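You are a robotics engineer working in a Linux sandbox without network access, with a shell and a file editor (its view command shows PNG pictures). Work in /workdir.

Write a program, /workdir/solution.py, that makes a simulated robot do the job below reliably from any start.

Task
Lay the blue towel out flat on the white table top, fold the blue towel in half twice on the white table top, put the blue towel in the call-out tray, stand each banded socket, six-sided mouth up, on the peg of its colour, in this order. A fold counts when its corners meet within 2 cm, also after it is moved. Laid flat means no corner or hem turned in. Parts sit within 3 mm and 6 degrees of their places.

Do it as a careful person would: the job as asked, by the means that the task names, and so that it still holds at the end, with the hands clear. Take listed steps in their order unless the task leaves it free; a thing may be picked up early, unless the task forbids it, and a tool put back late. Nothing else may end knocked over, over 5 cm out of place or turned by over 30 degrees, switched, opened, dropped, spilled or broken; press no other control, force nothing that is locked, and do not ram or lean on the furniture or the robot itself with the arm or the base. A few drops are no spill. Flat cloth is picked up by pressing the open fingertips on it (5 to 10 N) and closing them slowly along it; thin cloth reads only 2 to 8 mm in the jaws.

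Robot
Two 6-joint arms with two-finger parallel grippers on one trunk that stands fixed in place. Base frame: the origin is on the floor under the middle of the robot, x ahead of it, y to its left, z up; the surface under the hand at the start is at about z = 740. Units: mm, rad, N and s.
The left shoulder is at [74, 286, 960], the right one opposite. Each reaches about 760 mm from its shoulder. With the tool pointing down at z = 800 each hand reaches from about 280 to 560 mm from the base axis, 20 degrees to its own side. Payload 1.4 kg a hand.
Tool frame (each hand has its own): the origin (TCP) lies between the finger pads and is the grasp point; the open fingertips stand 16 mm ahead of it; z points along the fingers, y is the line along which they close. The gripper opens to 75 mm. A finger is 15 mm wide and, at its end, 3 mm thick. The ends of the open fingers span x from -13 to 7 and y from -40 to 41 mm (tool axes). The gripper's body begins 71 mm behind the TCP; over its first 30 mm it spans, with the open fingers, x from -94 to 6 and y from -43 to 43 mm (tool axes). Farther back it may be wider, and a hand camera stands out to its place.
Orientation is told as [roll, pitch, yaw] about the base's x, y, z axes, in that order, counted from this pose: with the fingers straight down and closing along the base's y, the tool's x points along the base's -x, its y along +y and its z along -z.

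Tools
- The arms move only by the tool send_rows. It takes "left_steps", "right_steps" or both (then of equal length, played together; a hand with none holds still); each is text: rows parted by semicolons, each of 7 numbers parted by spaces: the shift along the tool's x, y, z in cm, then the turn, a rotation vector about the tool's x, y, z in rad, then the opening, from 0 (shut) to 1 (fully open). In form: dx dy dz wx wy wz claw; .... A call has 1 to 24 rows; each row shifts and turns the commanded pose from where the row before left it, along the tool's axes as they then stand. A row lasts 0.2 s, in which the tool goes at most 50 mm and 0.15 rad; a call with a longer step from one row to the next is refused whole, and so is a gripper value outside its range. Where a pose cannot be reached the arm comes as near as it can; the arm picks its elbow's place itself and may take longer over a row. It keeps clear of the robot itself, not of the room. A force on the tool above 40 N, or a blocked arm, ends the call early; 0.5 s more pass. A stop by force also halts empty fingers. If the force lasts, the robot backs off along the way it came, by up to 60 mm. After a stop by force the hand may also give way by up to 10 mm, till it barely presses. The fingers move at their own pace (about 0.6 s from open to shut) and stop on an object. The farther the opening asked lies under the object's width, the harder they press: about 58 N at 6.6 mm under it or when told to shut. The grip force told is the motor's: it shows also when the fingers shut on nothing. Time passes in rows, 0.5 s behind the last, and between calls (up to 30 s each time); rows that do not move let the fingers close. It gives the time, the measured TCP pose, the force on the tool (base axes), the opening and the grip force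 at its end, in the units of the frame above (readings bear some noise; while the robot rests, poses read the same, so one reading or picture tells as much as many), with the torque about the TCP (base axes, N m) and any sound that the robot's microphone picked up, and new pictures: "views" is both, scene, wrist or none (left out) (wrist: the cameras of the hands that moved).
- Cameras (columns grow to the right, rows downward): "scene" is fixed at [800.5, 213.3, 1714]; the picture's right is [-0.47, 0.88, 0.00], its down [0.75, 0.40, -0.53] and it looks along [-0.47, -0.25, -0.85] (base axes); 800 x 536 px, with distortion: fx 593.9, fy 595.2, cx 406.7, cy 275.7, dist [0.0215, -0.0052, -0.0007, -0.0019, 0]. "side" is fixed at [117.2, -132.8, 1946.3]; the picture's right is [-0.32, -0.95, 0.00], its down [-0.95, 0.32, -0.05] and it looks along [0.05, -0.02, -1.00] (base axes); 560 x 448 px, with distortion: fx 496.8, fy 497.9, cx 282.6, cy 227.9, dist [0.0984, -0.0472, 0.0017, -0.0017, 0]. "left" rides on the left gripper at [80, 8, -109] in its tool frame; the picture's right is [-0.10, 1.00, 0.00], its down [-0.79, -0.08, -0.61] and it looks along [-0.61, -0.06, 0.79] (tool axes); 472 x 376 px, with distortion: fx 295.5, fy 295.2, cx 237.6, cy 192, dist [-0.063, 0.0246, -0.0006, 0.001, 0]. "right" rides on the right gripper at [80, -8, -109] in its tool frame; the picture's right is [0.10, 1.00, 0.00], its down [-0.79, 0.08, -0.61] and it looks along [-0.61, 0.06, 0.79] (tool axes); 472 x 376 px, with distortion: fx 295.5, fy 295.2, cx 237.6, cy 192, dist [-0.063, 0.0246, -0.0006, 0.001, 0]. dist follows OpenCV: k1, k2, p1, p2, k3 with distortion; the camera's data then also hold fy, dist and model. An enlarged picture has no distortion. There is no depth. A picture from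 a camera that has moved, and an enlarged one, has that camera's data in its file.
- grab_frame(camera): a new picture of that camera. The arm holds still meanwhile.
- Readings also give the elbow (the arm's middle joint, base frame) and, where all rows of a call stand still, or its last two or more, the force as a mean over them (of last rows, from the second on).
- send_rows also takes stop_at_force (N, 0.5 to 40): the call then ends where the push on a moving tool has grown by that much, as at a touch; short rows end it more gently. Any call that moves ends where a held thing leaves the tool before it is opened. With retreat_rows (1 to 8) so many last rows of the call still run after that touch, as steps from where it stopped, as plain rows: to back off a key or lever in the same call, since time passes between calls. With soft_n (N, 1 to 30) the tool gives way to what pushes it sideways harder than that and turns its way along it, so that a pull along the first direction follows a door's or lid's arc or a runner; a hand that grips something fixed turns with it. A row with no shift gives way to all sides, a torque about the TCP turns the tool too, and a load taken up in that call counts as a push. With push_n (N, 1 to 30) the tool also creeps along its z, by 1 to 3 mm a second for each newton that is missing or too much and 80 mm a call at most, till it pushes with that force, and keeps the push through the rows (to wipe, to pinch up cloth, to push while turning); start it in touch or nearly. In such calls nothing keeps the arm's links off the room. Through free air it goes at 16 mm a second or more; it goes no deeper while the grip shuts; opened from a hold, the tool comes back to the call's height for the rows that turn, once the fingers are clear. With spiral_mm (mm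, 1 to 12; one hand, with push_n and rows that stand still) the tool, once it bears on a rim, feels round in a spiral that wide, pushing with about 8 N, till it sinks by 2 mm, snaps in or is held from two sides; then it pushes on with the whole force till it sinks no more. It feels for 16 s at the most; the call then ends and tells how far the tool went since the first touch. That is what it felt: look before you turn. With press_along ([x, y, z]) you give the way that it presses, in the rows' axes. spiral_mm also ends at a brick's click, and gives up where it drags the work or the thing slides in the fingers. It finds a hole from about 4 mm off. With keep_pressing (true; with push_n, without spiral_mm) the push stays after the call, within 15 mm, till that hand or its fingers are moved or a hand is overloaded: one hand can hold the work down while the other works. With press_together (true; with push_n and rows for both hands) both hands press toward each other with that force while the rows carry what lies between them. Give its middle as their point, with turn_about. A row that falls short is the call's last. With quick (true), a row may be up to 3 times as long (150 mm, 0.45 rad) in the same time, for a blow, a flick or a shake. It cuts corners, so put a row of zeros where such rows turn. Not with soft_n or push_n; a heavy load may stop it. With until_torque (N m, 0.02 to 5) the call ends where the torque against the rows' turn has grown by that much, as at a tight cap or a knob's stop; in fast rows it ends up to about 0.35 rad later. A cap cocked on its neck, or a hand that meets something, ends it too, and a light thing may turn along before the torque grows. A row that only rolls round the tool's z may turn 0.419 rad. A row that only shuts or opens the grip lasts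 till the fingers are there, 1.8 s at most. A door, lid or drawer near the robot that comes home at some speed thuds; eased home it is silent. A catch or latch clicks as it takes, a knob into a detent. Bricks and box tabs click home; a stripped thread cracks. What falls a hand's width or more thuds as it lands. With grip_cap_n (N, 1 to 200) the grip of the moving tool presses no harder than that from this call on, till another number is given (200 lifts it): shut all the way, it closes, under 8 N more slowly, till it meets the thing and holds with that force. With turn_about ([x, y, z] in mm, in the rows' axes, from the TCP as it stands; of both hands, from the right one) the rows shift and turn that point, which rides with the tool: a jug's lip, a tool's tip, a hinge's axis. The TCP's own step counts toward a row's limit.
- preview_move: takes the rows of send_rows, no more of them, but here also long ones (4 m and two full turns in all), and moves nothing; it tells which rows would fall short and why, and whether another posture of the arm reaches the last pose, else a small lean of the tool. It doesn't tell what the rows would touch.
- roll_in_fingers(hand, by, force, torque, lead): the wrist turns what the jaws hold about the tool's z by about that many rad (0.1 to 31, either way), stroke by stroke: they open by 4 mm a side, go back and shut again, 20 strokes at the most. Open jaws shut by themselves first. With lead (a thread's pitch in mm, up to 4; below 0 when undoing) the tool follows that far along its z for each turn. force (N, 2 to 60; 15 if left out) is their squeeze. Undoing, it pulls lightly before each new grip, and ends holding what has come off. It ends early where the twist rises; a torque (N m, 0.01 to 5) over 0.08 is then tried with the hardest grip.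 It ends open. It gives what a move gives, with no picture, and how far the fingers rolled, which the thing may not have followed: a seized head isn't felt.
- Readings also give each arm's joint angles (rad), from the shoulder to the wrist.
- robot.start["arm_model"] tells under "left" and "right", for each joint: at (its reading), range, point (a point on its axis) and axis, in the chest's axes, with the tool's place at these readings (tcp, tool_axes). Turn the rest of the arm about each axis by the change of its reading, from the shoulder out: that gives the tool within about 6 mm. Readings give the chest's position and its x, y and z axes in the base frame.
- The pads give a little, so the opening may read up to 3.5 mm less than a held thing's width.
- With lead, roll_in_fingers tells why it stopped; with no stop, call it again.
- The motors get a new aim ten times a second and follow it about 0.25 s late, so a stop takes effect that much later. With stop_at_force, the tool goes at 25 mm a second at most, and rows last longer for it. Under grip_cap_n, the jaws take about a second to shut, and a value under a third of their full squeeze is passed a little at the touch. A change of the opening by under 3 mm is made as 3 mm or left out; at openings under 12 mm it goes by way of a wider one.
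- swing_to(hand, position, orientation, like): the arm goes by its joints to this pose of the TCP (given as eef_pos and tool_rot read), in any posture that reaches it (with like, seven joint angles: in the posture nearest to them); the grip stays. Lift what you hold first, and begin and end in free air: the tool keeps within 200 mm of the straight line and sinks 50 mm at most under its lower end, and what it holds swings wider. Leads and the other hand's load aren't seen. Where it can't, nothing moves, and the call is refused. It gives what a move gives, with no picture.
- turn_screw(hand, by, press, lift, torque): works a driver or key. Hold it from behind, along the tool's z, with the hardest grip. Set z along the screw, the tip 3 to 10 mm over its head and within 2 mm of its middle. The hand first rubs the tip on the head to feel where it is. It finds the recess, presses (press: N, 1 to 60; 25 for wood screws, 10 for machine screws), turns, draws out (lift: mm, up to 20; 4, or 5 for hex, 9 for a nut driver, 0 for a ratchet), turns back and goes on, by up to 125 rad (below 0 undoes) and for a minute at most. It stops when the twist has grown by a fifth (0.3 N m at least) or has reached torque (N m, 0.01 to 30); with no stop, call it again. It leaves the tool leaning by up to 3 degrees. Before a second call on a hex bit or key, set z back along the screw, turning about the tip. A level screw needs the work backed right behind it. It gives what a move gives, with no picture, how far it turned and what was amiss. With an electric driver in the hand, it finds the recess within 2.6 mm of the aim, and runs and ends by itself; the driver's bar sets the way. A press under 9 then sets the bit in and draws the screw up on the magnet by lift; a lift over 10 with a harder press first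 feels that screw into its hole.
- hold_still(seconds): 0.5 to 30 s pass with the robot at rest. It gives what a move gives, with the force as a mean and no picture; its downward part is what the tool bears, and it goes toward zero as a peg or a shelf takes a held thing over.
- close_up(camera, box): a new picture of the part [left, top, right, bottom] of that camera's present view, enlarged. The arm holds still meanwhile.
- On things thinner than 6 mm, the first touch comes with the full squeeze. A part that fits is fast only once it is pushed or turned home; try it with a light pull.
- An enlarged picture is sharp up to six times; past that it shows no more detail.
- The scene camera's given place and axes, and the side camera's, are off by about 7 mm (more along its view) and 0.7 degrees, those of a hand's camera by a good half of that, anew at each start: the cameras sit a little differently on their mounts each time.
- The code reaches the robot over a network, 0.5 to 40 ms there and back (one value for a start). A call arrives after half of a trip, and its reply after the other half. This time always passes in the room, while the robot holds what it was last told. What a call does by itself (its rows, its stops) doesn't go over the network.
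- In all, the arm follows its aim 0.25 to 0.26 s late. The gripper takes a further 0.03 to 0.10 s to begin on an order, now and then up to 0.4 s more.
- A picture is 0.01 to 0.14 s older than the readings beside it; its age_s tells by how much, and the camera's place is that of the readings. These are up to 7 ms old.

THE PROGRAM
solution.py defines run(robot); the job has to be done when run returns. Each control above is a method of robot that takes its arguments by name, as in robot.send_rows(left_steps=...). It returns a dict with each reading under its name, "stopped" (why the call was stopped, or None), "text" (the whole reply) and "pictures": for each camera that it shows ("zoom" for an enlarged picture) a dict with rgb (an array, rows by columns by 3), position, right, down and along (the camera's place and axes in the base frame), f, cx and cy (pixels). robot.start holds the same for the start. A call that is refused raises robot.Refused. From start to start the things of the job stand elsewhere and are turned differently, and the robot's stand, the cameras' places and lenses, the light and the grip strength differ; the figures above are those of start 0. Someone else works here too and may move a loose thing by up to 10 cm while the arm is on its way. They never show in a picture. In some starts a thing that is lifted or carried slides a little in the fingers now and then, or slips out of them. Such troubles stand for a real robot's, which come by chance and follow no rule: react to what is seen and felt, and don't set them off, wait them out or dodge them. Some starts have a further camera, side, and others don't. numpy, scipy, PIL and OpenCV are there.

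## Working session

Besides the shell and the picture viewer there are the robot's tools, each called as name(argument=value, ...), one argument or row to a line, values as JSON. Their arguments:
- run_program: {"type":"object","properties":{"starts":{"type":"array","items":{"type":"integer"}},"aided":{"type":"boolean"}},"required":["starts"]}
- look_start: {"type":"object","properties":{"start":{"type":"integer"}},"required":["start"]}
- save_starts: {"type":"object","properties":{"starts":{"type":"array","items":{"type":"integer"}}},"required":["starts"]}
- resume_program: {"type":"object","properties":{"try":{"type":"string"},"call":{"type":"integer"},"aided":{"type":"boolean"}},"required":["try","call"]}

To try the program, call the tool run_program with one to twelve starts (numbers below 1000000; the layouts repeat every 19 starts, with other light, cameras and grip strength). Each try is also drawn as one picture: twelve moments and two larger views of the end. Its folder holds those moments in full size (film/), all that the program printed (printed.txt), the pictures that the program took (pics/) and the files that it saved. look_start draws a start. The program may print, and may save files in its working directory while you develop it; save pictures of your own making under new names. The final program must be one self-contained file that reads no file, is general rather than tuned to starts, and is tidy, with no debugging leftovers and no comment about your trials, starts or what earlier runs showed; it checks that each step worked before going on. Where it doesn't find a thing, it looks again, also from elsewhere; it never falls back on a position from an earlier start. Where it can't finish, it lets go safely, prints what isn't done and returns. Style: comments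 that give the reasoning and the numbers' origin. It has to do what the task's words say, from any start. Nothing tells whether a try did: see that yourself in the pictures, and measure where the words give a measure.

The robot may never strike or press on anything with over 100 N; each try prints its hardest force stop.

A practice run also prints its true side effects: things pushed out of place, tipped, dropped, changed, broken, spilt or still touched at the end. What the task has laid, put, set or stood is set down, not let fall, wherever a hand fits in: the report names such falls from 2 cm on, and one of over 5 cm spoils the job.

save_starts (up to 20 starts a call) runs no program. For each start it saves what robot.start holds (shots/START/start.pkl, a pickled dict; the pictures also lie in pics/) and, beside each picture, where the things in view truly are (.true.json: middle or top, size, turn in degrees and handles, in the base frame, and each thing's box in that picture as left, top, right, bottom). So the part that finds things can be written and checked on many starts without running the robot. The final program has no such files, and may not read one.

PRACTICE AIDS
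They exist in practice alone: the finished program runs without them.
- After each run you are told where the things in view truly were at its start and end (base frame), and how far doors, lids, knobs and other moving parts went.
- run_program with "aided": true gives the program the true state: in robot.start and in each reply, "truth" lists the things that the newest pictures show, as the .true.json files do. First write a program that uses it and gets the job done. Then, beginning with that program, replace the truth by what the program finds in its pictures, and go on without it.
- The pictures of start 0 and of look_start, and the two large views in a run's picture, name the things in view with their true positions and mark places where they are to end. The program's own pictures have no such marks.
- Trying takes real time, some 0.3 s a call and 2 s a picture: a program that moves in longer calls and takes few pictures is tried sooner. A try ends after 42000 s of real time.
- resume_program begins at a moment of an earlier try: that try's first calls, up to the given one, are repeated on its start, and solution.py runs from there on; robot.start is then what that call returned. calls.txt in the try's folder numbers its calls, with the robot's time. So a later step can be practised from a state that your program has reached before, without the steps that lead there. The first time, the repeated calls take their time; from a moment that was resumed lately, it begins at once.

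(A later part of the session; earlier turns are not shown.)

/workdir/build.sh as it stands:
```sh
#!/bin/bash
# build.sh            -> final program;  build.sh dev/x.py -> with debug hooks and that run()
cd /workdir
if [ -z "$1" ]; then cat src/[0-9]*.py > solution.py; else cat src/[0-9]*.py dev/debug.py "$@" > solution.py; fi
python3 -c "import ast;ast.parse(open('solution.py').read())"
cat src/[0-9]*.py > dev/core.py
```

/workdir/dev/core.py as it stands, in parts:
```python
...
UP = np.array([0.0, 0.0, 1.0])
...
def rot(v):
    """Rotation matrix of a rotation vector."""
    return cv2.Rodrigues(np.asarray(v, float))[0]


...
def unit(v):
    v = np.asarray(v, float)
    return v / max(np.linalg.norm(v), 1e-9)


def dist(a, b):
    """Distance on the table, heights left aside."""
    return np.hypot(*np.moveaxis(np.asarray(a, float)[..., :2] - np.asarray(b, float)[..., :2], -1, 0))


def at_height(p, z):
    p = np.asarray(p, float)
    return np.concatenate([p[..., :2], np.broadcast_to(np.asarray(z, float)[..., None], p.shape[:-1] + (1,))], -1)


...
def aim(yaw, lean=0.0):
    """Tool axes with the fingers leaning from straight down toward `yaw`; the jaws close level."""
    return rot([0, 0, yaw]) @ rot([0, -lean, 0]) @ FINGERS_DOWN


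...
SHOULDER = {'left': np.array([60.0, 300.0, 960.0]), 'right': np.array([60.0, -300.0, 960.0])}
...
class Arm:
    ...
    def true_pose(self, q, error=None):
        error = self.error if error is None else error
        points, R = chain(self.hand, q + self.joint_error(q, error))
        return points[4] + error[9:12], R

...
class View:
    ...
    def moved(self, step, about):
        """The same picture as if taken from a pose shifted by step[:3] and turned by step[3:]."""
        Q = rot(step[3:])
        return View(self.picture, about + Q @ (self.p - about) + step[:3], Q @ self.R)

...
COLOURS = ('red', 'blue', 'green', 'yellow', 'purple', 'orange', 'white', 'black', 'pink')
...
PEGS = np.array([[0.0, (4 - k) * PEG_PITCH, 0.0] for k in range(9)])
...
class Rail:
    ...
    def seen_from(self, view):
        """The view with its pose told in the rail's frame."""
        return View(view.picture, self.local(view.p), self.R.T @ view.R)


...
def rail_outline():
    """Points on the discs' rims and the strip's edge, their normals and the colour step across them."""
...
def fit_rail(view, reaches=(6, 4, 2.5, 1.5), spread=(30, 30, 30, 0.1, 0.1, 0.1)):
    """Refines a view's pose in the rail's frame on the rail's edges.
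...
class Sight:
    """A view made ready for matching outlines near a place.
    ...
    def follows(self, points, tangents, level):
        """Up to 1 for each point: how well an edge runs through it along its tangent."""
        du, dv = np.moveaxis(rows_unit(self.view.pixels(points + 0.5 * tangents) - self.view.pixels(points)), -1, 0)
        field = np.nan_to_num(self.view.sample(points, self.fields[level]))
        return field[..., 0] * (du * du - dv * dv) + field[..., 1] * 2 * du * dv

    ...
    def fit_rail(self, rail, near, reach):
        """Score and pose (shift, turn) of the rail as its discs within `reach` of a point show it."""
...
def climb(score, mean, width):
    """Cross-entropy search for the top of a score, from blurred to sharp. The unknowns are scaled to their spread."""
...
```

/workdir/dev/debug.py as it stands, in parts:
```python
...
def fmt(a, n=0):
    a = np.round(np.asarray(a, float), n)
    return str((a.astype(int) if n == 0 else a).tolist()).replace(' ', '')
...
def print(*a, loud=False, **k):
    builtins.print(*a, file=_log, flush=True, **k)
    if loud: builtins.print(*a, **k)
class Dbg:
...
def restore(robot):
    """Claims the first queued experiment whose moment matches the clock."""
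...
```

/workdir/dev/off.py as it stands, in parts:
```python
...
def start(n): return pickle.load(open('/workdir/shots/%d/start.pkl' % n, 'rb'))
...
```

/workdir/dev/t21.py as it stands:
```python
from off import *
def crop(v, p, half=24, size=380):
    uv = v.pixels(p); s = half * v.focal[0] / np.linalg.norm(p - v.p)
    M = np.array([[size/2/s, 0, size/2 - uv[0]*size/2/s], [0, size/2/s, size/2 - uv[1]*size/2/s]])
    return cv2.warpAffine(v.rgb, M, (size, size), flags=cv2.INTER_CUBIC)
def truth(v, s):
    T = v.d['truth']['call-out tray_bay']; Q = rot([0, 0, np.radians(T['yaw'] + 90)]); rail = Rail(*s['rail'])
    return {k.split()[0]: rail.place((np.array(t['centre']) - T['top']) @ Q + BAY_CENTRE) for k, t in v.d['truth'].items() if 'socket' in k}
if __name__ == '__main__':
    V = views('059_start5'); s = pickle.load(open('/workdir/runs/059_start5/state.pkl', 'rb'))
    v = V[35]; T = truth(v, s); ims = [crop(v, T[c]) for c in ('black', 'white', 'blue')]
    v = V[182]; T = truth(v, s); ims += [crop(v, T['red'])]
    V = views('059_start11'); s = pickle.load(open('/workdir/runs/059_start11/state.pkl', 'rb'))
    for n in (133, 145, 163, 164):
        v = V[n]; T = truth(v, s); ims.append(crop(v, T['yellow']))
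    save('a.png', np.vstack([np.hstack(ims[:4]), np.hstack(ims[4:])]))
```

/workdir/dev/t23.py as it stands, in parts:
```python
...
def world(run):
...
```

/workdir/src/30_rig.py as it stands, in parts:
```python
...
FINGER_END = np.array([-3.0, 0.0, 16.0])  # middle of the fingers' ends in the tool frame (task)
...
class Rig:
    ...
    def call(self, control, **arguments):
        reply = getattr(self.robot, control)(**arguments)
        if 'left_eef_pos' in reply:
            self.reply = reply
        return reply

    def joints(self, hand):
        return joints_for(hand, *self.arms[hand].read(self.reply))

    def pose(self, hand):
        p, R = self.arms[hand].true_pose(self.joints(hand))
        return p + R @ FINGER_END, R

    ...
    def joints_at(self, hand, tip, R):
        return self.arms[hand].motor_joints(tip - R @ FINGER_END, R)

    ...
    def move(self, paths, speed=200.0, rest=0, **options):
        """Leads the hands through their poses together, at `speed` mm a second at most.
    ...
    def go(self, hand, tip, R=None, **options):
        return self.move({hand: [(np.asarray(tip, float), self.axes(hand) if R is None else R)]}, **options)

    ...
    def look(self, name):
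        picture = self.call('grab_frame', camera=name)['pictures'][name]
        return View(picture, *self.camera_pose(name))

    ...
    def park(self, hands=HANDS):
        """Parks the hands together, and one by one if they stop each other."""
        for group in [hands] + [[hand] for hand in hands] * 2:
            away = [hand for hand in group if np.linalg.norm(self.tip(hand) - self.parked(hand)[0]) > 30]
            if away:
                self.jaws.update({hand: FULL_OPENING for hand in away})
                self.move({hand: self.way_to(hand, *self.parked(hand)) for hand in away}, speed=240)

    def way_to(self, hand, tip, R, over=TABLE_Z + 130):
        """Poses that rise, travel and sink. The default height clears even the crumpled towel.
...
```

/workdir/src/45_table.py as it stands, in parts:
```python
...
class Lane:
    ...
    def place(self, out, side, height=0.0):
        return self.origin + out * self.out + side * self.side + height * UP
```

View /workdir/tmp/a.png

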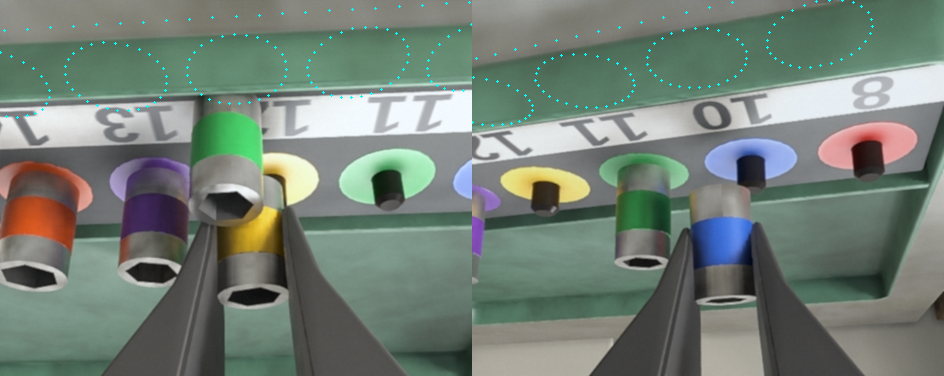

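```bash
cd /workdir/dev && cat > t37.py <<'EOF'
from t23 import *
V,s,shop=world('062_start3'); arm=shop.rig.arms['left']
for n,k,sh in ((98,6,(-3,3,-2)),(110,5,(-18,10,-5)),(167,3,(-28,6,-13)),(339,2,(1,3,1)),(356,1,(-29,11,-6)),(381,1,(-30,11,-7)),(406,1,(-13,5,-2))):
    v=V[n]; tip,R=v.d['poses']['left']; c=truth(v,s)[COLOURS[k]]
    q=shop.rig.joints_at('left',tip,R)
    peg=shop.rail.place(PEGS[k]); S=Sight(v,peg)
    P,N,_=rail_outline(); P,T=shop.rail.place(P),np.cross(UP,N@shop.rail.R.T); m=(dist(P,peg)<80); P,T=P[m],T[m]
    def score(x,level):
        out=[]
        for r in x:
            d=np.r_[-R@sh+r[:3]*2, r[3:]*0.05]; S.view=v.moved(d,tip); out.append(S.follows(P,T,level).mean())
        return np.array(out)*2
    x=climb(score,np.zeros(6),1.0); d=np.r_[-R@sh+x[:3]*2,x[3:]*0.05]
    q2=shop.rig.joints_at('left',tip+d[:3],rot(d[3:])@R)
    p0,R0=arm.true_pose(q)
    print(n,'%.2f'%(score(x[None],1)[0]/2),'shift',fmt(d[:3]),'turn',fmt(d[3:]@R,3),'q',fmt(q,2),'dq',fmt(q2-q,2), 'roundtrip', fmt(p0+R0@FINGER_END-tip))
st=start(3); m=st['arm_model']['left']; print([ (round(j['at'],2),j['range']) for j in m['joints']] if 'joints' in m else list(m))
EOF
python3 t37.py
```

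```text
98 0.54 shift [-3,2,-1] turn [0.002,0.007,0.002] q [-0.54,1.12,0.75,0.85,-0.41,0.68] dq [-0.0,-0.01,0.03,-0.01,0.0,0.0] roundtrip [0,0,0]
110 0.48 shift [-12,8,-13] turn [0.023,0.049,-0.017] q [-0.48,1.19,0.63,0.9,-0.4,0.68] dq [-0.0,-0.01,0.06,0.01,0.02,-0.0] roundtrip [0,0,0]
167 0.49 shift [-19,8,-24] turn [0.02,0.069,-0.011] q [-0.4,1.21,0.59,0.79,-0.21,0.22] dq [-0.0,-0.02,0.11,-0.02,0.0,0.0] roundtrip [0,0,0]
339 0.58 shift [-1,-2,2] turn [0.008,-0.002,0.003] q [-0.37,1.1,0.86,0.52,-0.06,-0.05] dq [-0.0,-0.01,0.01,-0.0,-0.01,0.0] roundtrip [0,0,0]
356 0.72 shift [-17,5,-23] turn [0.032,0.053,-0.031] q [-0.24,1.22,0.62,0.64,-0.47,0.49] dq [0.0,-0.01,0.08,-0.0,0.0,-0.0] roundtrip [0,0,0]
381 0.73 shift [-19,6,-24] turn [0.032,0.054,-0.032] q [-0.24,1.26,0.55,0.67,-0.47,0.49] dq [0.0,-0.03,0.13,-0.03,0.0,-0.0] roundtrip [0,0,0]
406 0.69 shift [-8,2,-9] turn [0.009,0.025,-0.016] q [-0.24,1.23,0.64,0.64,-0.47,0.49] dq [-0.0,-0.01,0.05,-0.01,0.01,-0.01] roundtrip [0,0,0]
['at', 'range', 'point', 'axis', 'slides', 'tcp', 'tool_axes']
```

```bash
cd /workdir && cat > dev/p30.py <<'EOF'
@guarded
def run(robot):
    rig, shop, q = restore(robot); Dbg.verbose = False
    def tell(h, what):
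        v = rig.look(h); r = rig.reply
        fitted, cov, count = fit_rail(shop.rail.seen_from(v), spread=(30, 30, 30, 0.15, 0.15, 0.15))
        tip, R = rig.pose(h); Rc = shop.rail.R @ fitted.R; pc = shop.rail.place(fitted.p)
        Q_ = Rc @ v.R.T; t2 = pc + Q_ @ (tip - v.p)
        print(what, h[0], fmt(tip), 'raw', fmt(r[h + '_joint angles'], 2), 'mine', fmt(rig.joints(h), 2), 'F', fmt(r[h + '_force']), 'err', fmt(t2 - tip), count, 'dq', fmt(rig.joints_at(h, t2, Q_ @ R) - rig.joints(h), 2), loud=True)
    for h, goal, yaw in (('left', [665, 93, 830], -0.93), ('right', [590, 17, 830], 0.55)):
        R = aim(yaw, 0.7 if h == 'left' else 0.45); goal = np.array(goal, float); u = unit(at_height(goal - SHOULDER[h], 0))
        rig.move({h: rig.way_to(h, goal - 60 * u, R)}, speed=240, rest=1); tell(h, 'b60')
        for b in (40, 25, 15, 5, -3):
            rig.go(h, goal - b * u, R, speed=120, rest=1); tell(h, 'b%d' % b)
        rig.call('hold_still', seconds=4); tell(h, 'still')
        for b in (15, 40):
            rig.go(h, goal - b * u, R, speed=120, rest=1); tell(h, 'b%d' % b)
        rig.park()
EOF
grep "calibrated" runs/062_start3/log.txt; cat dev/q.py | head; python3 dev/q.py 062_start3 $(grep calibrated runs/062_start3/log.txt | cut -d' ' -f3); ./build.sh dev/p30.py
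```

```text
calibrated at 34
"""q.py RUN CALL "k=v,..." ... : queue experiments"""
import sys, pickle, time
for i, a in enumerate(sys.argv[3:] or ['']):
    pickle.dump(dict(run=sys.argv[1], call=int(sys.argv[2]), **eval('dict(%s)' % a)), open('/workdir/tmp/queue/%.3f_%d.pkl' % (time.time(), i), 'wb'))
```

```bash
cd /workdir && wc -l src/*.py && cat dev/p30.py && cat build.sh
```

```text
   152 src/10_geometry.py
    80 src/20_view.py
   249 src/30_rig.py
   268 src/40_rail.py
    78 src/45_table.py
   179 src/50_outline.py
   203 src/60_towel.py
   253 src/62_lay.py
   180 src/64_fold.py
   203 src/70_sight.py
   291 src/72_sockets.py
   213 src/74_handle.py
    61 src/80_job.py
  2410 total
@guarded
def run(robot):
    rig, shop, q = restore(robot); Dbg.verbose = False
    def tell(h, what):
        v = rig.look(h); r = rig.reply
        fitted, cov, count = fit_rail(shop.rail.seen_from(v), spread=(30, 30, 30, 0.15, 0.15, 0.15))
        tip, R = rig.pose(h); Rc = shop.rail.R @ fitted.R; pc = shop.rail.place(fitted.p)
        Q_ = Rc @ v.R.T; t2 = pc + Q_ @ (tip - v.p)
        print(what, h[0], fmt(tip), 'raw', fmt(r[h + '_joint angles'], 2), 'mine', fmt(rig.joints(h), 2), 'F', fmt(r[h + '_force']), 'err', fmt(t2 - tip), count, 'dq', fmt(rig.joints_at(h, t2, Q_ @ R) - rig.joints(h), 2), loud=True)
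    for h, goal, yaw in (('left', [665, 93, 830], -0.93), ('right', [590, 17, 830], 0.55)):
        R = aim(yaw, 0.7 if h == 'left' else 0.45); goal = np.array(goal, float); u = unit(at_height(goal - SHOULDER[h], 0))
        rig.move({h: rig.way_to(h, goal - 60 * u, R)}, speed=240, rest=1); tell(h, 'b60')
        for b in (40, 25, 15, 5, -3):
            rig.go(h, goal - b * u, R, speed=120, rest=1); tell(h, 'b%d' % b)
        rig.call('hold_still', seconds=4); tell(h, 'still')
        for b in (15, 40):
            rig.go(h, goal - b * u, R, speed=120, rest=1); tell(h, 'b%d' % b)
        rig.park()
#!/bin/bash
# build.sh            -> final program;  build.sh dev/x.py -> with debug hooks and that run()
cd /workdir
if [ -z "$1" ]; then cat src/[0-9]*.py > solution.py; else cat src/[0-9]*.py dev/debug.py "$@" > solution.py; fi
python3 -c "import ast;ast.parse(open('solution.py').read())"
cat src/[0-9]*.py > dev/core.py
```

resume_program(
  try="062_start3",
  call=34,
  aided=true,
)

```text
start 3: the program ran to its end; ended at 114 s after 38 calls; force stops 0; side effects: none; picture: runs/063_start3/film.png
truly, at the start (base frame, mm): blue towel middle [349.0, -270.0, 767.0], its own corners [[464.0, -217.0, 744.0], [346.0, -264.0, 741.0], [215.0, -301.0, 746.0], [365.0, -208.0, 744.0]], 19% lying open; white table top top [304.0, -474.0, 740.0], turned 45.0 degrees; call-out tray top [678.0, -70.0, 744.0], turned -135.0 degrees; red banded socket middle [345.0, 3.0, 755.0], turned -80.0 degrees; blue banded socket middle [443.0, -1.0, 755.0], turned 161.0 degrees; green banded socket middle [470.0, 32.0, 755.0], turned 156.0 degrees; yellow banded socket middle [523.0, 68.0, 755.0], turned 75.0 degrees; purple banded socket middle [385.0,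 51.0, 755.0], turned 124.0 degrees; orange banded socket middle [580.0, 205.0, 755.0], turned -145.0 degrees; white banded socket middle [621.0, 240.0, 755.0], turned -111.0 degrees; black banded socket middle [549.0, 114.0, 755.0], turned -153.0 degrees; pink banded socket middle [533.0, 174.0, 755.0], turned -161.0 degrees
truly, at the end (base frame, mm): blue towel middle [349.0, -270.0, 767.0], its own corners [[464.0, -217.0, 744.0], [346.0, -264.0, 741.0], [215.0, -301.0, 746.0], [365.0, -208.0, 744.0]], 19% lying open; white table top top [304.0, -474.0, 740.0], turned 45.0 degrees; call-out tray top [678.0, -70.0, 744.0], turned -135.0 degrees; red banded socket middle [345.0, 3.0, 755.0], turned -80.0 degrees; blue banded socket middle [443.0, -1.0, 755.0], turned 161.0 degrees; green banded socket middle [470.0, 32.0, 755.0], turned 156.0 degrees; yellow banded socket middle [523.0, 68.0, 755.0], turned 75.0 degrees; purple banded socket middle [385.0, 51.0, 755.0], turned 124.0 degrees; orange banded socket middle [580.0, 205.0, 755.0], turned -145.0 degrees; white banded socket middle [621.0, 240.0, 755.0], turned -111.0 degrees; black banded socket middle [549.0, 114.0, 755.0], turned -153.0 degrees; pink banded socket middle [533.0, 174.0, 755.0], turned -161.0 degrees; folded orange t-shirt middle [-190.0, -785.0, 769.0], turned -134.0 degrees; folded orange t-shirt middle [-174.0, -793.0, 749.0], turned -136.0 degrees
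,0.6,-0.48,0.5] F [-7,1,0] err [-1,0,2] 194 dq [-0.0,-0.01,0.01,-0.0,0.0,-0.0]
b15 l [650,98,830] raw [0.23,1.15,0.0,0.68,0.67,1.09,-0.5] mine [-0.23,1.15,0.69,0.67,-0.48,0.5] F [-8,2,-2] err [-2,0,1] 178 dq [-0.0,-0.01,0.02,-0.0,0.0,-0.0]
b5 l [659,95,829] raw [0.24,1.14,0.0,0.74,0.58,1.09,-0.49] mine [-0.24,1.14,0.74,0.58,-0.48,0.5] F [13,-3,-1] err [-2,0,0] 166 dq [-0.0,-0.01,0.01,-0.0,0.0,-0.0]
b-3 l [668,92,830] raw [0.24,1.22,0.0,0.57,0.66,1.09,-0.49] mine [-0.24,1.21,0.58,0.65,-0.48,0.49] F [-10,2,0] err [11,2,4] 35 dq [-0.01,0.34,-0.75,0.61,0.06,0.04]
still l [669,91,832] raw [0.24,1.22,0.0,0.57,0.66,1.09,-0.49] mine [-0.24,1.21,0.58,0.65,-0.48,0.49] F [-7,2,0] err [-5,1,1] 144 dq [-0.0,-0.04,0.07,-0.03,0.0,-0.0]
b15 l [651,98,829] raw [0.23,1.16,0.0,0.67,0.68,1.09,-0.5] mine [-0.23,1.16,0.68,0.67,-0.48,0.5] F [6,-2,1] err [-3,-2,2] 178 dq [-0.0,-0.02,0.03,-0.01,0.0,-0.0]
b40 l [627,105,830] raw [0.23,0.99,0.0,1.0,0.51,1.09,-0.5] mine [-0.23,0.98,1.01,0.51,-0.48,0.5] F [6,-2,1] err [-1,-3,2] 215 dq [-0.01,-0.0,-0.01,0.01,0.0,-0.0]
b60 r [541,-14,831] raw [0.54,0.93,0.0,1.02,0.7,1.61,0.04] mine [0.54,0.93,1.02,0.7,-0.04,0.04] F [0,0,0] err [0,1,0] 226 dq [0.0,-0.0,0.0,-0.0,-0.01,0.0]
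b40 r [556,-3,829] raw [0.54,1.06,0.0,0.78,0.82,1.61,0.04] mine [0.54,1.06,0.79,0.81,-0.04,0.04] F [-6,-4,-1] err [1,-1,1] 208 dq [0.0,-0.01,0.01,-0.01,-0.01,-0.0]
b25 r [568,3,827] raw [0.54,1.22,0.0,0.48,0.96,1.61,0.04] mine [0.54,1.21,0.5,0.95,-0.04,0.04] F [-6,-3,0] err [-3,-3,-4] 203 dq [0.0,-0.02,0.06,-0.03,-0.01,-0.0]
b15 r [576,9,831] raw [0.54,1.17,0.0,0.58,0.86,1.61,0.04] mine [0.54,1.16,0.59,0.86,-0.04,0.04] F [5,2,2] err [0,-1,1] 186 dq [0.0,-0.01,0.03,-0.01,-0.01,-0.0]
b5 r [586,15,828] raw [0.54,1.14,0.0,0.66,0.75,1.61,0.04] mine [0.54,1.14,0.66,0.75,-0.04,0.04] F [5,2,0] err [0,-2,0] 173 dq [-0.0,-0.01,0.02,-0.01,-0.0,-0.0]
b-3 r [592,18,830] raw [0.54,1.11,0.0,0.73,0.66,1.61,0.04] mine [0.54,1.11,0.74,0.66,-0.04,0.04] F [6,3,0] err [0,-1,0] 167 dq [0.0,-0.0,0.01,-0.0,-0.01,-0.0]
still r [592,18,830] raw [0.54,1.11,0.0,0.73,0.66,1.61,0.04] mine [0.54,1.11,0.74,0.66,-0.04,0.04] F [4,3,0] err [0,-1,0] 163 dq [0.0,-0.0,0.01,-0.01,-0.01,-0.0]
b15 r [579,11,833] raw [0.55,1.15,0.0,0.61,0.82,1.61,0.04] mine [0.54,1.14,0.62,0.82,-0.04,0.04] F [-10,-5,-2] err [1,-2,1] 179 dq [-0.0,-0.01,0.02,-0.01,-0.01,-0.0]
b40 r [554,-5,828] raw [0.54,1.06,0.0,0.78,0.82,1.61,0.04] mine [0.54,1.06,0.79,0.82,-0.04,0.04] F [6,3,0] err [0,0,0] 210 dq [0.0,-0.0,0.0,-0.0,-0.01,0.0]
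```

```bash
cd /workdir && head -5 runs/063_start3/printed.txt | cut -c1-260 && cat src/10_geometry.py src/30_rig.py
```

```text
EXP {'run': '062_start3', 'call': 34}
b60 l [608,114,831] raw [0.22,0.89,0.0,1.18,0.44,1.09,-0.51] mine [-0.22,0.89,1.18,0.45,-0.48,0.51] F [1,0,1] err [-1,-3,2] 239 dq [-0.0,-0.0,-0.0,0.0,-0.0,-0.0]
b40 l [628,105,831] raw [0.23,0.98,0.0,1.02,0.5,1.09,-0.5] mine [-0.23,0.98,1.02,0.5,-0.48,0.5] F [-6,1,0] err [0,0,2] 215 dq [-0.0,-0.0,-0.0,0.01,0.0,-0.01]
b25 l [641,101,828] raw [0.23,1.08,0.0,0.83,0.6,1.09,-0.5] mine [-0.23,1.08,0.83,0.6,-0.48,0.5] F [-7,1,0] err [-1,0,2] 194 dq [-0.0,-0.01,0.01,-0.0,0.0,-0.0]
b15 l [650,98,830] raw [0.23,1.15,0.0,0.68,0.67,1.09,-0.5] mine [-0.23,1.15,0.69,0.67,-0.48,0.5] F [-8,2,-2] err [-2,0,1] 178 dq [-0.0,-0.01,0.02,-0.0,0.0,-0.0]
from itertools import product

import cv2
import numpy as np
from scipy import ndimage
from scipy.optimize import least_squares, linear_sum_assignment
from scipy.spatial.transform import Rotation

HANDS = ('left', 'right')
UP = np.array([0.0, 0.0, 1.0])
TABLE_Z = 740.0  # given in the task


# ----------------------------------------------------------------------------------------------
# Geometry and the arms' kinematics
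# ----------------------------------------------------------------------------------------------

def rot(v):
    """Rotation matrix of a rotation vector."""
    return cv2.Rodrigues(np.asarray(v, float))[0]


def rotvec(R):
    return Rotation.from_matrix(R).as_rotvec()


def unit(v):
    v = np.asarray(v, float)
    return v / max(np.linalg.norm(v), 1e-9)


def dist(a, b):
    """Distance on the table, heights left aside."""
    return np.hypot(*np.moveaxis(np.asarray(a, float)[..., :2] - np.asarray(b, float)[..., :2], -1, 0))


def at_height(p, z):
    p = np.asarray(p, float)
    return np.concatenate([p[..., :2], np.broadcast_to(np.asarray(z, float)[..., None], p.shape[:-1] + (1,))], -1)


def heading(v):
    return np.arctan2(v[1], v[0])


def toward(angle):
    return np.array([np.cos(angle), np.sin(angle), 0.0])


def wrap(angle):
    return (angle + np.pi) % (2 * np.pi) - np.pi


FINGERS_DOWN = np.diag([-1.0, 1.0, -1.0])


def aim(yaw, lean=0.0):
    """Tool axes with the fingers leaning from straight down toward `yaw`; the jaws close level."""
    return rot([0, 0, yaw]) @ rot([0, -lean, 0]) @ FINGERS_DOWN


def trailing(R, forward, angle):
    """Tool axes tilted so that the fingers point back against the way that the hand goes."""
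    return rot(np.cross(UP, forward) * angle) @ R


# Link lengths and joint ranges as robot.start["arm_model"] gives them. The joints are taken as
# base turn, shoulder, elbow, wrist pitch, wrist yaw and roll.
SHOULDER = {'left': np.array([60.0, 300.0, 960.0]), 'right': np.array([60.0, -300.0, 960.0])}
SHOULDER_OUT, UPPER_ARM, FOREARM, FOREARM_BEND, WRIST = 20.0, 264.0, 252.24, 0.2402, 74.0
WRIST_TO_TCP = np.array([43.6, 0.0, 166.5])
# The elbow is kept 0.25 rad from straight, which costs 4 mm of reach: a stretched arm cannot tell forces.
JOINT_LOW = np.array([-2.58, -1.535, FOREARM_BEND + 0.25, -1.535, -1.535, -2.059])
JOINT_HIGH = np.array([2.58, 2.059, 3.054, 1.535, 1.535, 2.059])


def chain(hand, q):
    """Places of shoulder, elbow, wrist pitch, wrist yaw and TCP, and the tool's axes."""
    R = rot([0, 0, q[0]])
    points = [SHOULDER[hand] + R[:, 0] * SHOULDER_OUT]
    for length, pitch in ((UPPER_ARM, q[1]), (FOREARM, q[1] + q[2] - FOREARM_BEND), (WRIST, q[1] + q[2] + q[3])):
        points.append(points[-1] + length * (np.sin(pitch) * R[:, 0] + np.cos(pitch) * UP))
    R = R @ rot([0, q[1] + q[2] + q[3], 0]) @ rot([-q[4], 0, 0]) @ rot([0, 0, q[5]])
    return np.array(points + [points[-1] + R @ WRIST_TO_TCP]), R


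def joints_for(hand, p, R):
    """Closed-form inverse of chain(), elbow up. Out of reach, the elbow comes out past its stop."""
    w = p - R @ WRIST_TO_TCP - SHOULDER[hand]
    turn = heading(w)
    out, side, z = toward(turn), toward(turn + np.pi / 2), R[:, 2]
    pitch = np.arctan2(z @ out, z[2]) % (2 * np.pi)
    r, h = w @ out - SHOULDER_OUT - WRIST * np.sin(pitch), w[2] - WRIST * np.cos(pitch)
    c = (r * r + h * h - UPPER_ARM ** 2 - FOREARM ** 2) / (2 * UPPER_ARM * FOREARM)
    bend = np.arccos(max(c, -1.0)) if c <= 1 else 1 - c
    shoulder = np.arctan2(r, h) - np.arctan2(FOREARM * np.sin(bend), UPPER_ARM + FOREARM * np.cos(bend))
    x0 = out * np.cos(pitch) - UP * np.sin(pitch)
    return np.array([turn, shoulder, bend + FOREARM_BEND, pitch - shoulder - bend - FOREARM_BEND,
                     np.arcsin(np.clip(z @ side, -1, 1)), np.arctan2(R[:, 0] @ np.cross(z, x0), R[:, 0] @ x0)])


class Arm:
    """Converts between what the motors read and where the hand truly is.

    The task says that the two differ by millimetres and 2 to 6 degrees. That is modelled by a zero
    error of each joint, sag of the three pitch joints in step with the hand's lever about them,
    a shift of the whole arm and an error of the camera's mount. `error` holds these 18 numbers.
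    """
    SPREAD = np.r_[0.02, 0.02, 0.02, 0.05, 0.05, 0.05,  # joint zeros, rad
                   0.02, 0.02, 0.02,                    # sag, rad per metre of lever
                   2.0, 2.0, 2.0,                       # shift, mm
                   3.0, 3.0, 4.0, 0.006, 0.006, 0.006]  # mount: "a good half" of 7 mm and 0.7 degrees
    USUAL = np.r_[np.zeros(6), 0.02, 0.02, 0.02, np.zeros(9)]

    def __init__(self, hand, start):
        self.hand = hand
        self.error = self.USUAL.copy()
        p, R = self.read(start)
        view = View(start['pictures'][hand])
        self.mount = R.T @ (view.p - p), R.T @ view.R

    def read(self, reply):
        return (np.array(reply[self.hand + '_eef_pos'], float),
                Rotation.from_euler('xyz', reply[self.hand + '_tool_rot']).as_matrix() @ FINGERS_DOWN)

    def joint_error(self, q, error):
        points, _ = chain(self.hand, q)
        levers = (points[4] - points[:3]) @ toward(q[0]) / 1000
        return error[:6] + np.r_[0, error[6:9] * levers, 0, 0]

    def true_pose(self, q, error=None):
        error = self.error if error is None else error
        points, R = chain(self.hand, q + self.joint_error(q, error))
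        return points[4] + error[9:12], R

    def motor_joints(self, p, R):
        q = joints_for(self.hand, p - self.error[9:12], R)
        return q - self.joint_error(q - self.error[:6], self.error)

    def room(self, p, R):
        """How far (rad) the nearest joint stays from its stop; below zero the pose is out of reach."""
        q = self.motor_joints(p, R)
        return min((q - JOINT_LOW).min(), (JOINT_HIGH - q).min())

    def camera_in_tool(self, error=None):
        error = self.error if error is None else error
        return self.mount[0] + error[12:15], rot(error[15:18]) @ self.mount[1]

    def camera_pose(self, q, error=None):
        p, R = self.true_pose(q, error)
        place, axes = self.camera_in_tool(error)
        return p + R @ place, R @ axes


# ----------------------------------------------------------------------------------------------
# Moving and looking, in the true frame
# ----------------------------------------------------------------------------------------------

class GiveUp(Exception):
    """The job cannot be carried on; the text says why."""


FULL_OPENING = 75.0
FINGER_END = np.array([-3.0, 0.0, 16.0])  # middle of the fingers' ends in the tool frame (task)
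FINGER_APEX = np.array([[6.0, -39.3, 16.0], [6.0, 39.3, 16.0]])  # the open fingers' corners nearest the camera
ROWS_PER_CALL = 24
ROW_TURN = 0.12  # rad a row, under the 0.15 allowed
CHEST = np.array([[-130.0, -430.0, 800.0], [165.0, 430.0, 860.0]])  # the plate that bears the arms, from pictures
# Points on the gripper's body (task), on the wrist behind it and on the camera's case, in the tool frame.
HAND_HULL = np.array([(x, y, z) for xs, ys, zs in (((-94, -44, 6), (-43, 0, 43), (-71, -101)), ((-85, 0), (-40, 40), (-140, -200)),
                                                   ((66, 97), (-24, 24), (-97, -125))) for x in xs for y in ys for z in zs], float)
OPEN_FINGERS = np.array([(-3, way * y, z) for way in (-1, 1) for y, z in ((41, 16), (46, -10), (50, -35))], float)
JAW_SLIDES = np.array([(x, y, z) for x in (-60, 0) for y in (-70, 70) for z in (-60, -100)], float)  # with the jaws open


def chest_gap(points):
    return np.linalg.norm(np.maximum(np.maximum(CHEST[0] - points, points - CHEST[1]), 0), axis=-1)


def yaw_of(R):
    return heading(np.cross(R[:, 1], UP))


def hull(tip, R, points=HAND_HULL):
    return tip + (points - FINGER_END) @ R.T


class Rig:
    """The robot with calibrated poses. A hand's pose is (place of the fingers' end, tool axes)."""

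    def __init__(self, robot):
        self.robot = robot
        self.reply = robot.start
        self.arms = {hand: Arm(hand, robot.start) for hand in HANDS}
        self.fixed = {name: View(picture) for name, picture in robot.start['pictures'].items() if name not in HANDS}
        self.lenses = {name: View(picture) for name, picture in robot.start['pictures'].items()}
        self.jaws = {hand: FULL_OPENING for hand in HANDS}
        self.ground = lambda points: TABLE_Z  # height of what stands under the points, once that is known

    def call(self, control, **arguments):
        reply = getattr(self.robot, control)(**arguments)
        if 'left_eef_pos' in reply:
            self.reply = reply
        return reply

    def joints(self, hand):
        return joints_for(hand, *self.arms[hand].read(self.reply))

    def pose(self, hand):
        p, R = self.arms[hand].true_pose(self.joints(hand))
        return p + R @ FINGER_END, R

    def tip(self, hand):
        return self.pose(hand)[0]

    def axes(self, hand):
        return self.pose(hand)[1]

    def opening(self, hand):
        return self.reply[hand + '_opening']

    def joints_at(self, hand, tip, R):
        return self.arms[hand].motor_joints(tip - R @ FINGER_END, R)

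    def room(self, hand, tip, R):
        """How freely the hand takes the pose: rad to a joint's stop, with 100 mm to chest or table counted as 1."""
        points = hull(tip, R)
        mast = dist(tip - 257 * R[:, 2], [0, 0]) - 130  # the wrist must stay off the post between the shoulders
        shoulder = min(dist(part[part[:, 2] < 1050], SHOULDER[hand]).min(initial=200) - least  # and the hand off its arm's foot
                       for part, least in ((points, 70), (hull(tip, R, JAW_SLIDES), 97)))
        gap = min(chest_gap(np.vstack([points, hull(tip, R, OPEN_FINGERS)])).min(), (points[:, 2] - self.ground(points)).min(), mast, shoulder)
        return min(self.arms[hand].room(tip - R @ FINGER_END, R), gap / 100)

    def body(self, hand, tip, R):
        """Points all along the arm and round the hand."""
        points, _ = chain(hand, self.joints_at(hand, tip, R))
        return np.vstack([np.linspace(a, b, 5) for a, b in zip(points, points[1:])] + [hull(tip, R)])

    def arm_gap(self, poses):
        """Between the two arms. Under some 45 mm the robot holds them back, and does not tell."""
        left, right = (self.body(hand, *(poses.get(hand) or self.pose(hand))) for hand in HANDS)
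        return np.linalg.norm(left[:, None] - right, axis=-1).min()

    def leg(self, hand, begin, end, count):
        """Motor joints along a straight line, or along an even joint move if the line leaves the reach."""
        (p0, R0), (p1, R1) = begin, end
        parts = np.arange(1, count + 1) / count
        turn = rotvec(R0.T @ R1)
        line = np.array([self.joints_at(hand, p0 + s * (p1 - p0), R0 @ rot(s * turn)) for s in parts])
        first = self.joints_at(hand, p0, R0)
        jumps = np.abs(np.diff(np.vstack([first, line]), axis=0)).max()
        if (line > JOINT_LOW).all() and (line < JOINT_HIGH).all() and jumps < 0.5:
            return line
        return first + parts[:, None] * (np.clip(line[-1], JOINT_LOW + 0.02, JOINT_HIGH - 0.02) - first)

    def move(self, paths, speed=200.0, rest=0, **options):
        """Leads the hands through their poses together, at `speed` mm a second at most.

        Each move starts from the measured pose, so what the soft joints fell short of before is
        made good. Returns the last reply; its "stopped" tells if the move ended early.
        """
        paths = {hand: [self.pose(hand)] + [self.within_reach(hand, *pose, margin=0.0) for pose in path] for hand, path in paths.items()}
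        poses = {hand: [self.arms[hand].read(self.reply)] for hand in paths}
        scale = 3 if options.get('quick') else 1
        for k in range(1, max(map(len, paths.values()))):
            ends = {hand: (path[min(k - 1, len(path) - 1)], path[min(k, len(path) - 1)]) for hand, path in paths.items()}
            count, over = 1, max(max(np.linalg.norm(b[0] - a[0]) / (0.2 * speed),
                                     np.linalg.norm(rotvec(a[1].T @ b[1])) / ROW_TURN / scale) for a, b in ends.values())
            while True:
                count = max(1, int(np.ceil(count * over)))
                legs = {hand: [(points[4], R) for points, R in (chain(hand, q) for q in self.leg(hand, *ends[hand], count))]
                        for hand in paths}
                over = max(max(np.linalg.norm(b[0] - a[0]) / 49, np.linalg.norm(rotvec(a[1].T @ b[1])) / 0.147) / scale
                           for hand in paths for a, b in zip(poses[hand][-1:] + legs[hand], legs[hand]))
                if over <= 1:
                    break
            for hand in paths:
                poses[hand] += legs[hand]
        rows = {hand: [np.r_[a[1].T @ (b[0] - a[0]) / 10, rotvec(a[1].T @ b[1]), self.jaws[hand] / FULL_OPENING]
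                       for a, b in zip(chain_, chain_[1:] + chain_[-1:] * rest)] for hand, chain_ in poses.items()}
        return self.send(rows, **options)

    def send(self, rows, **options):
        count = len(next(iter(rows.values())))
        for first in range(0, count, ROWS_PER_CALL):
            steps = {hand + '_steps': ';'.join(' '.join('%.5f' % v for v in row) for row in part[first:first + ROWS_PER_CALL])
                     for hand, part in rows.items()}
            reply = self.call('send_rows', **steps, **options)
            if reply['stopped']:
                break
        return reply

    def go(self, hand, tip, R=None, **options):
        return self.move({hand: [(np.asarray(tip, float), self.axes(hand) if R is None else R)]}, **options)

    def shift(self, hands, by, **options):
        hands = [hands] if isinstance(hands, str) else hands
        return self.move({hand: [(self.tip(hand) + by, self.axes(hand))] for hand in hands}, **options)

    def set_jaws(self, hands, openings, **options):
        """One row for each opening (mm) while the hands stand still."""
        hands = [hands] if isinstance(hands, str) else hands
        self.jaws.update({hand: openings[-1] for hand in hands})
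        return self.send({hand: [np.r_[np.zeros(6), o / FULL_OPENING] for o in openings] for hand in hands}, **options)

    def camera_pose(self, name):
        if name in HANDS:
            return self.arms[name].camera_pose(self.joints(name))
        return self.fixed[name].p, self.fixed[name].R

    def look(self, name):
        picture = self.call('grab_frame', camera=name)['pictures'][name]
        return View(picture, *self.camera_pose(name))

    def outlook(self, name):
        """The camera's present pose and lens, without taking a picture."""
        return View(self.lenses[name].picture, *self.camera_pose(name))

    def look_at(self, name, points):
        """An enlarged picture that just holds the points, as far as the camera covers them."""
        whole = self.outlook(name)
        uv = np.clip(whole.pixels(points).reshape(-1, 2), 0, whole.size)
        share = np.clip((np.ptp(uv, axis=0) / whole.size).max(), 1 / 6, 1)  # sharp up to six times (task)
        half = share * whole.size / 2
        middle = np.clip((uv.min(0) + uv.max(0)) / 2, half, whole.size - half)
        box = [int(v) for v in np.r_[middle - half, middle + half]]
        picture = self.call('close_up', camera=name, box=box)['pictures']['zoom']
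        return View(picture, *self.camera_pose(name))

    def parked(self, hand):
        """Swung out to its own side, a hand hides nothing of the table from the fixed cameras."""
        yaw = 1.6 if hand == 'left' else -1.6
        return at_height(SHOULDER[hand] + 260 * toward(yaw), 950), aim(yaw)

    def park(self, hands=HANDS):
        """Parks the hands together, and one by one if they stop each other."""
        for group in [hands] + [[hand] for hand in hands] * 2:
            away = [hand for hand in group if np.linalg.norm(self.tip(hand) - self.parked(hand)[0]) > 30]
            if away:
                self.jaws.update({hand: FULL_OPENING for hand in away})
                self.move({hand: self.way_to(hand, *self.parked(hand)) for hand in away}, speed=240)

    def way_to(self, hand, tip, R, over=TABLE_Z + 130):
        """Poses that rise, travel and sink. The default height clears even the crumpled towel.

        The travel keeps on an arc round the shoulder, as a straight line could cut the chest.
        """
        now, R0 = self.pose(hand)
        way = []
        if now[2] < over - 15:
            way.append(self.within_reach(hand, at_height(now, over), R0))
        a, b = now - SHOULDER[hand], tip - SHOULDER[hand]
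        if abs(wrap(heading(b) - heading(a))) > 0.9:
            q = (self.joints_at(hand, *(way[-1] if way else (now, R0)))
                 + self.joints_at(hand, *self.within_reach(hand, at_height(tip, max(over, tip[2])), R))) / 2
            p, middle = self.arms[hand].true_pose(q)
            p = p + middle @ FINGER_END
            way.append(self.within_reach(hand, at_height(p, max(p[2], over)), middle))
        if tip[2] < over - 15:
            way.append(self.within_reach(hand, at_height(tip, over), R))
        return way + [(tip, R)]

    def within_reach(self, hand, tip, R, margin=0.08):
        """The pose itself, or one with the fingers leaning outward, then raised, then drawn in, as little as needed."""
        outward = unit(at_height(tip - SHOULDER[hand], 0))
        for short in (0, 25, 50, 100):
            for rise in range(0, 100, 12):
                for lean in np.arange(0, 1.5, 0.05):
                    pose = tip + rise * UP - short * outward, rot(np.cross(outward, UP) * lean) @ R
                    if self.room(hand, *pose) > margin:
                        return pose
        return tip, R

    def reached(self, hand, tip):
        return np.linalg.norm(self.tip(hand) - tip) < 15  # the soft joints rest up to a centimetre off (task)

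    def clear_of_fingers(self, hand, view, points):
        """Which points the hand's camera sees past its open fingers."""
        place, axes = self.arms[hand].camera_in_tool()
        sight = (points - view.p) @ view.R @ axes.T
        # Where the sight lines pass the fingers' face that is turned to the camera.
        _, y, z = np.moveaxis(place + sight * ((FINGER_APEX[0, 0] - place[0]) / np.minimum(sight[..., :1], -1e-3)), -1, 0)
        return view.shows(points) & ((z > 24) | ((np.abs(y) < 32) & (z > -30)))

    def carry_poses(self, hand, points, yaw):
        """Poses through the points with one yaw, as near to the wanted one as the arm allows."""
        best = (np.inf, None)
        for turn in sorted(np.arange(-3.0, 3.1, 0.2), key=abs):
            poses = [self.within_reach(hand, point, aim(yaw + turn)) for point in points]
            miss = max(np.linalg.norm(pose[0] - point) + 1000 * (self.room(hand, *pose) < 0.05) for pose, point in zip(poses, points))
            best = min(best, (miss + 25 * abs(turn), poses), key=lambda choice: choice[0])
            if best[0] <= 25 * abs(turn) + 5:
                break
        return best[1]

    def least_lean(self, hand, points, yaw):
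        """The least lean with which level jaws reach all the points, or None."""
        for lean in list(np.arange(0, 0.85, 0.05)) + [-0.1, -0.2, -0.3]:
            if all(self.room(hand, point, aim(yaw, lean)) > 0.06 for point in points):
                return lean
        return None
```

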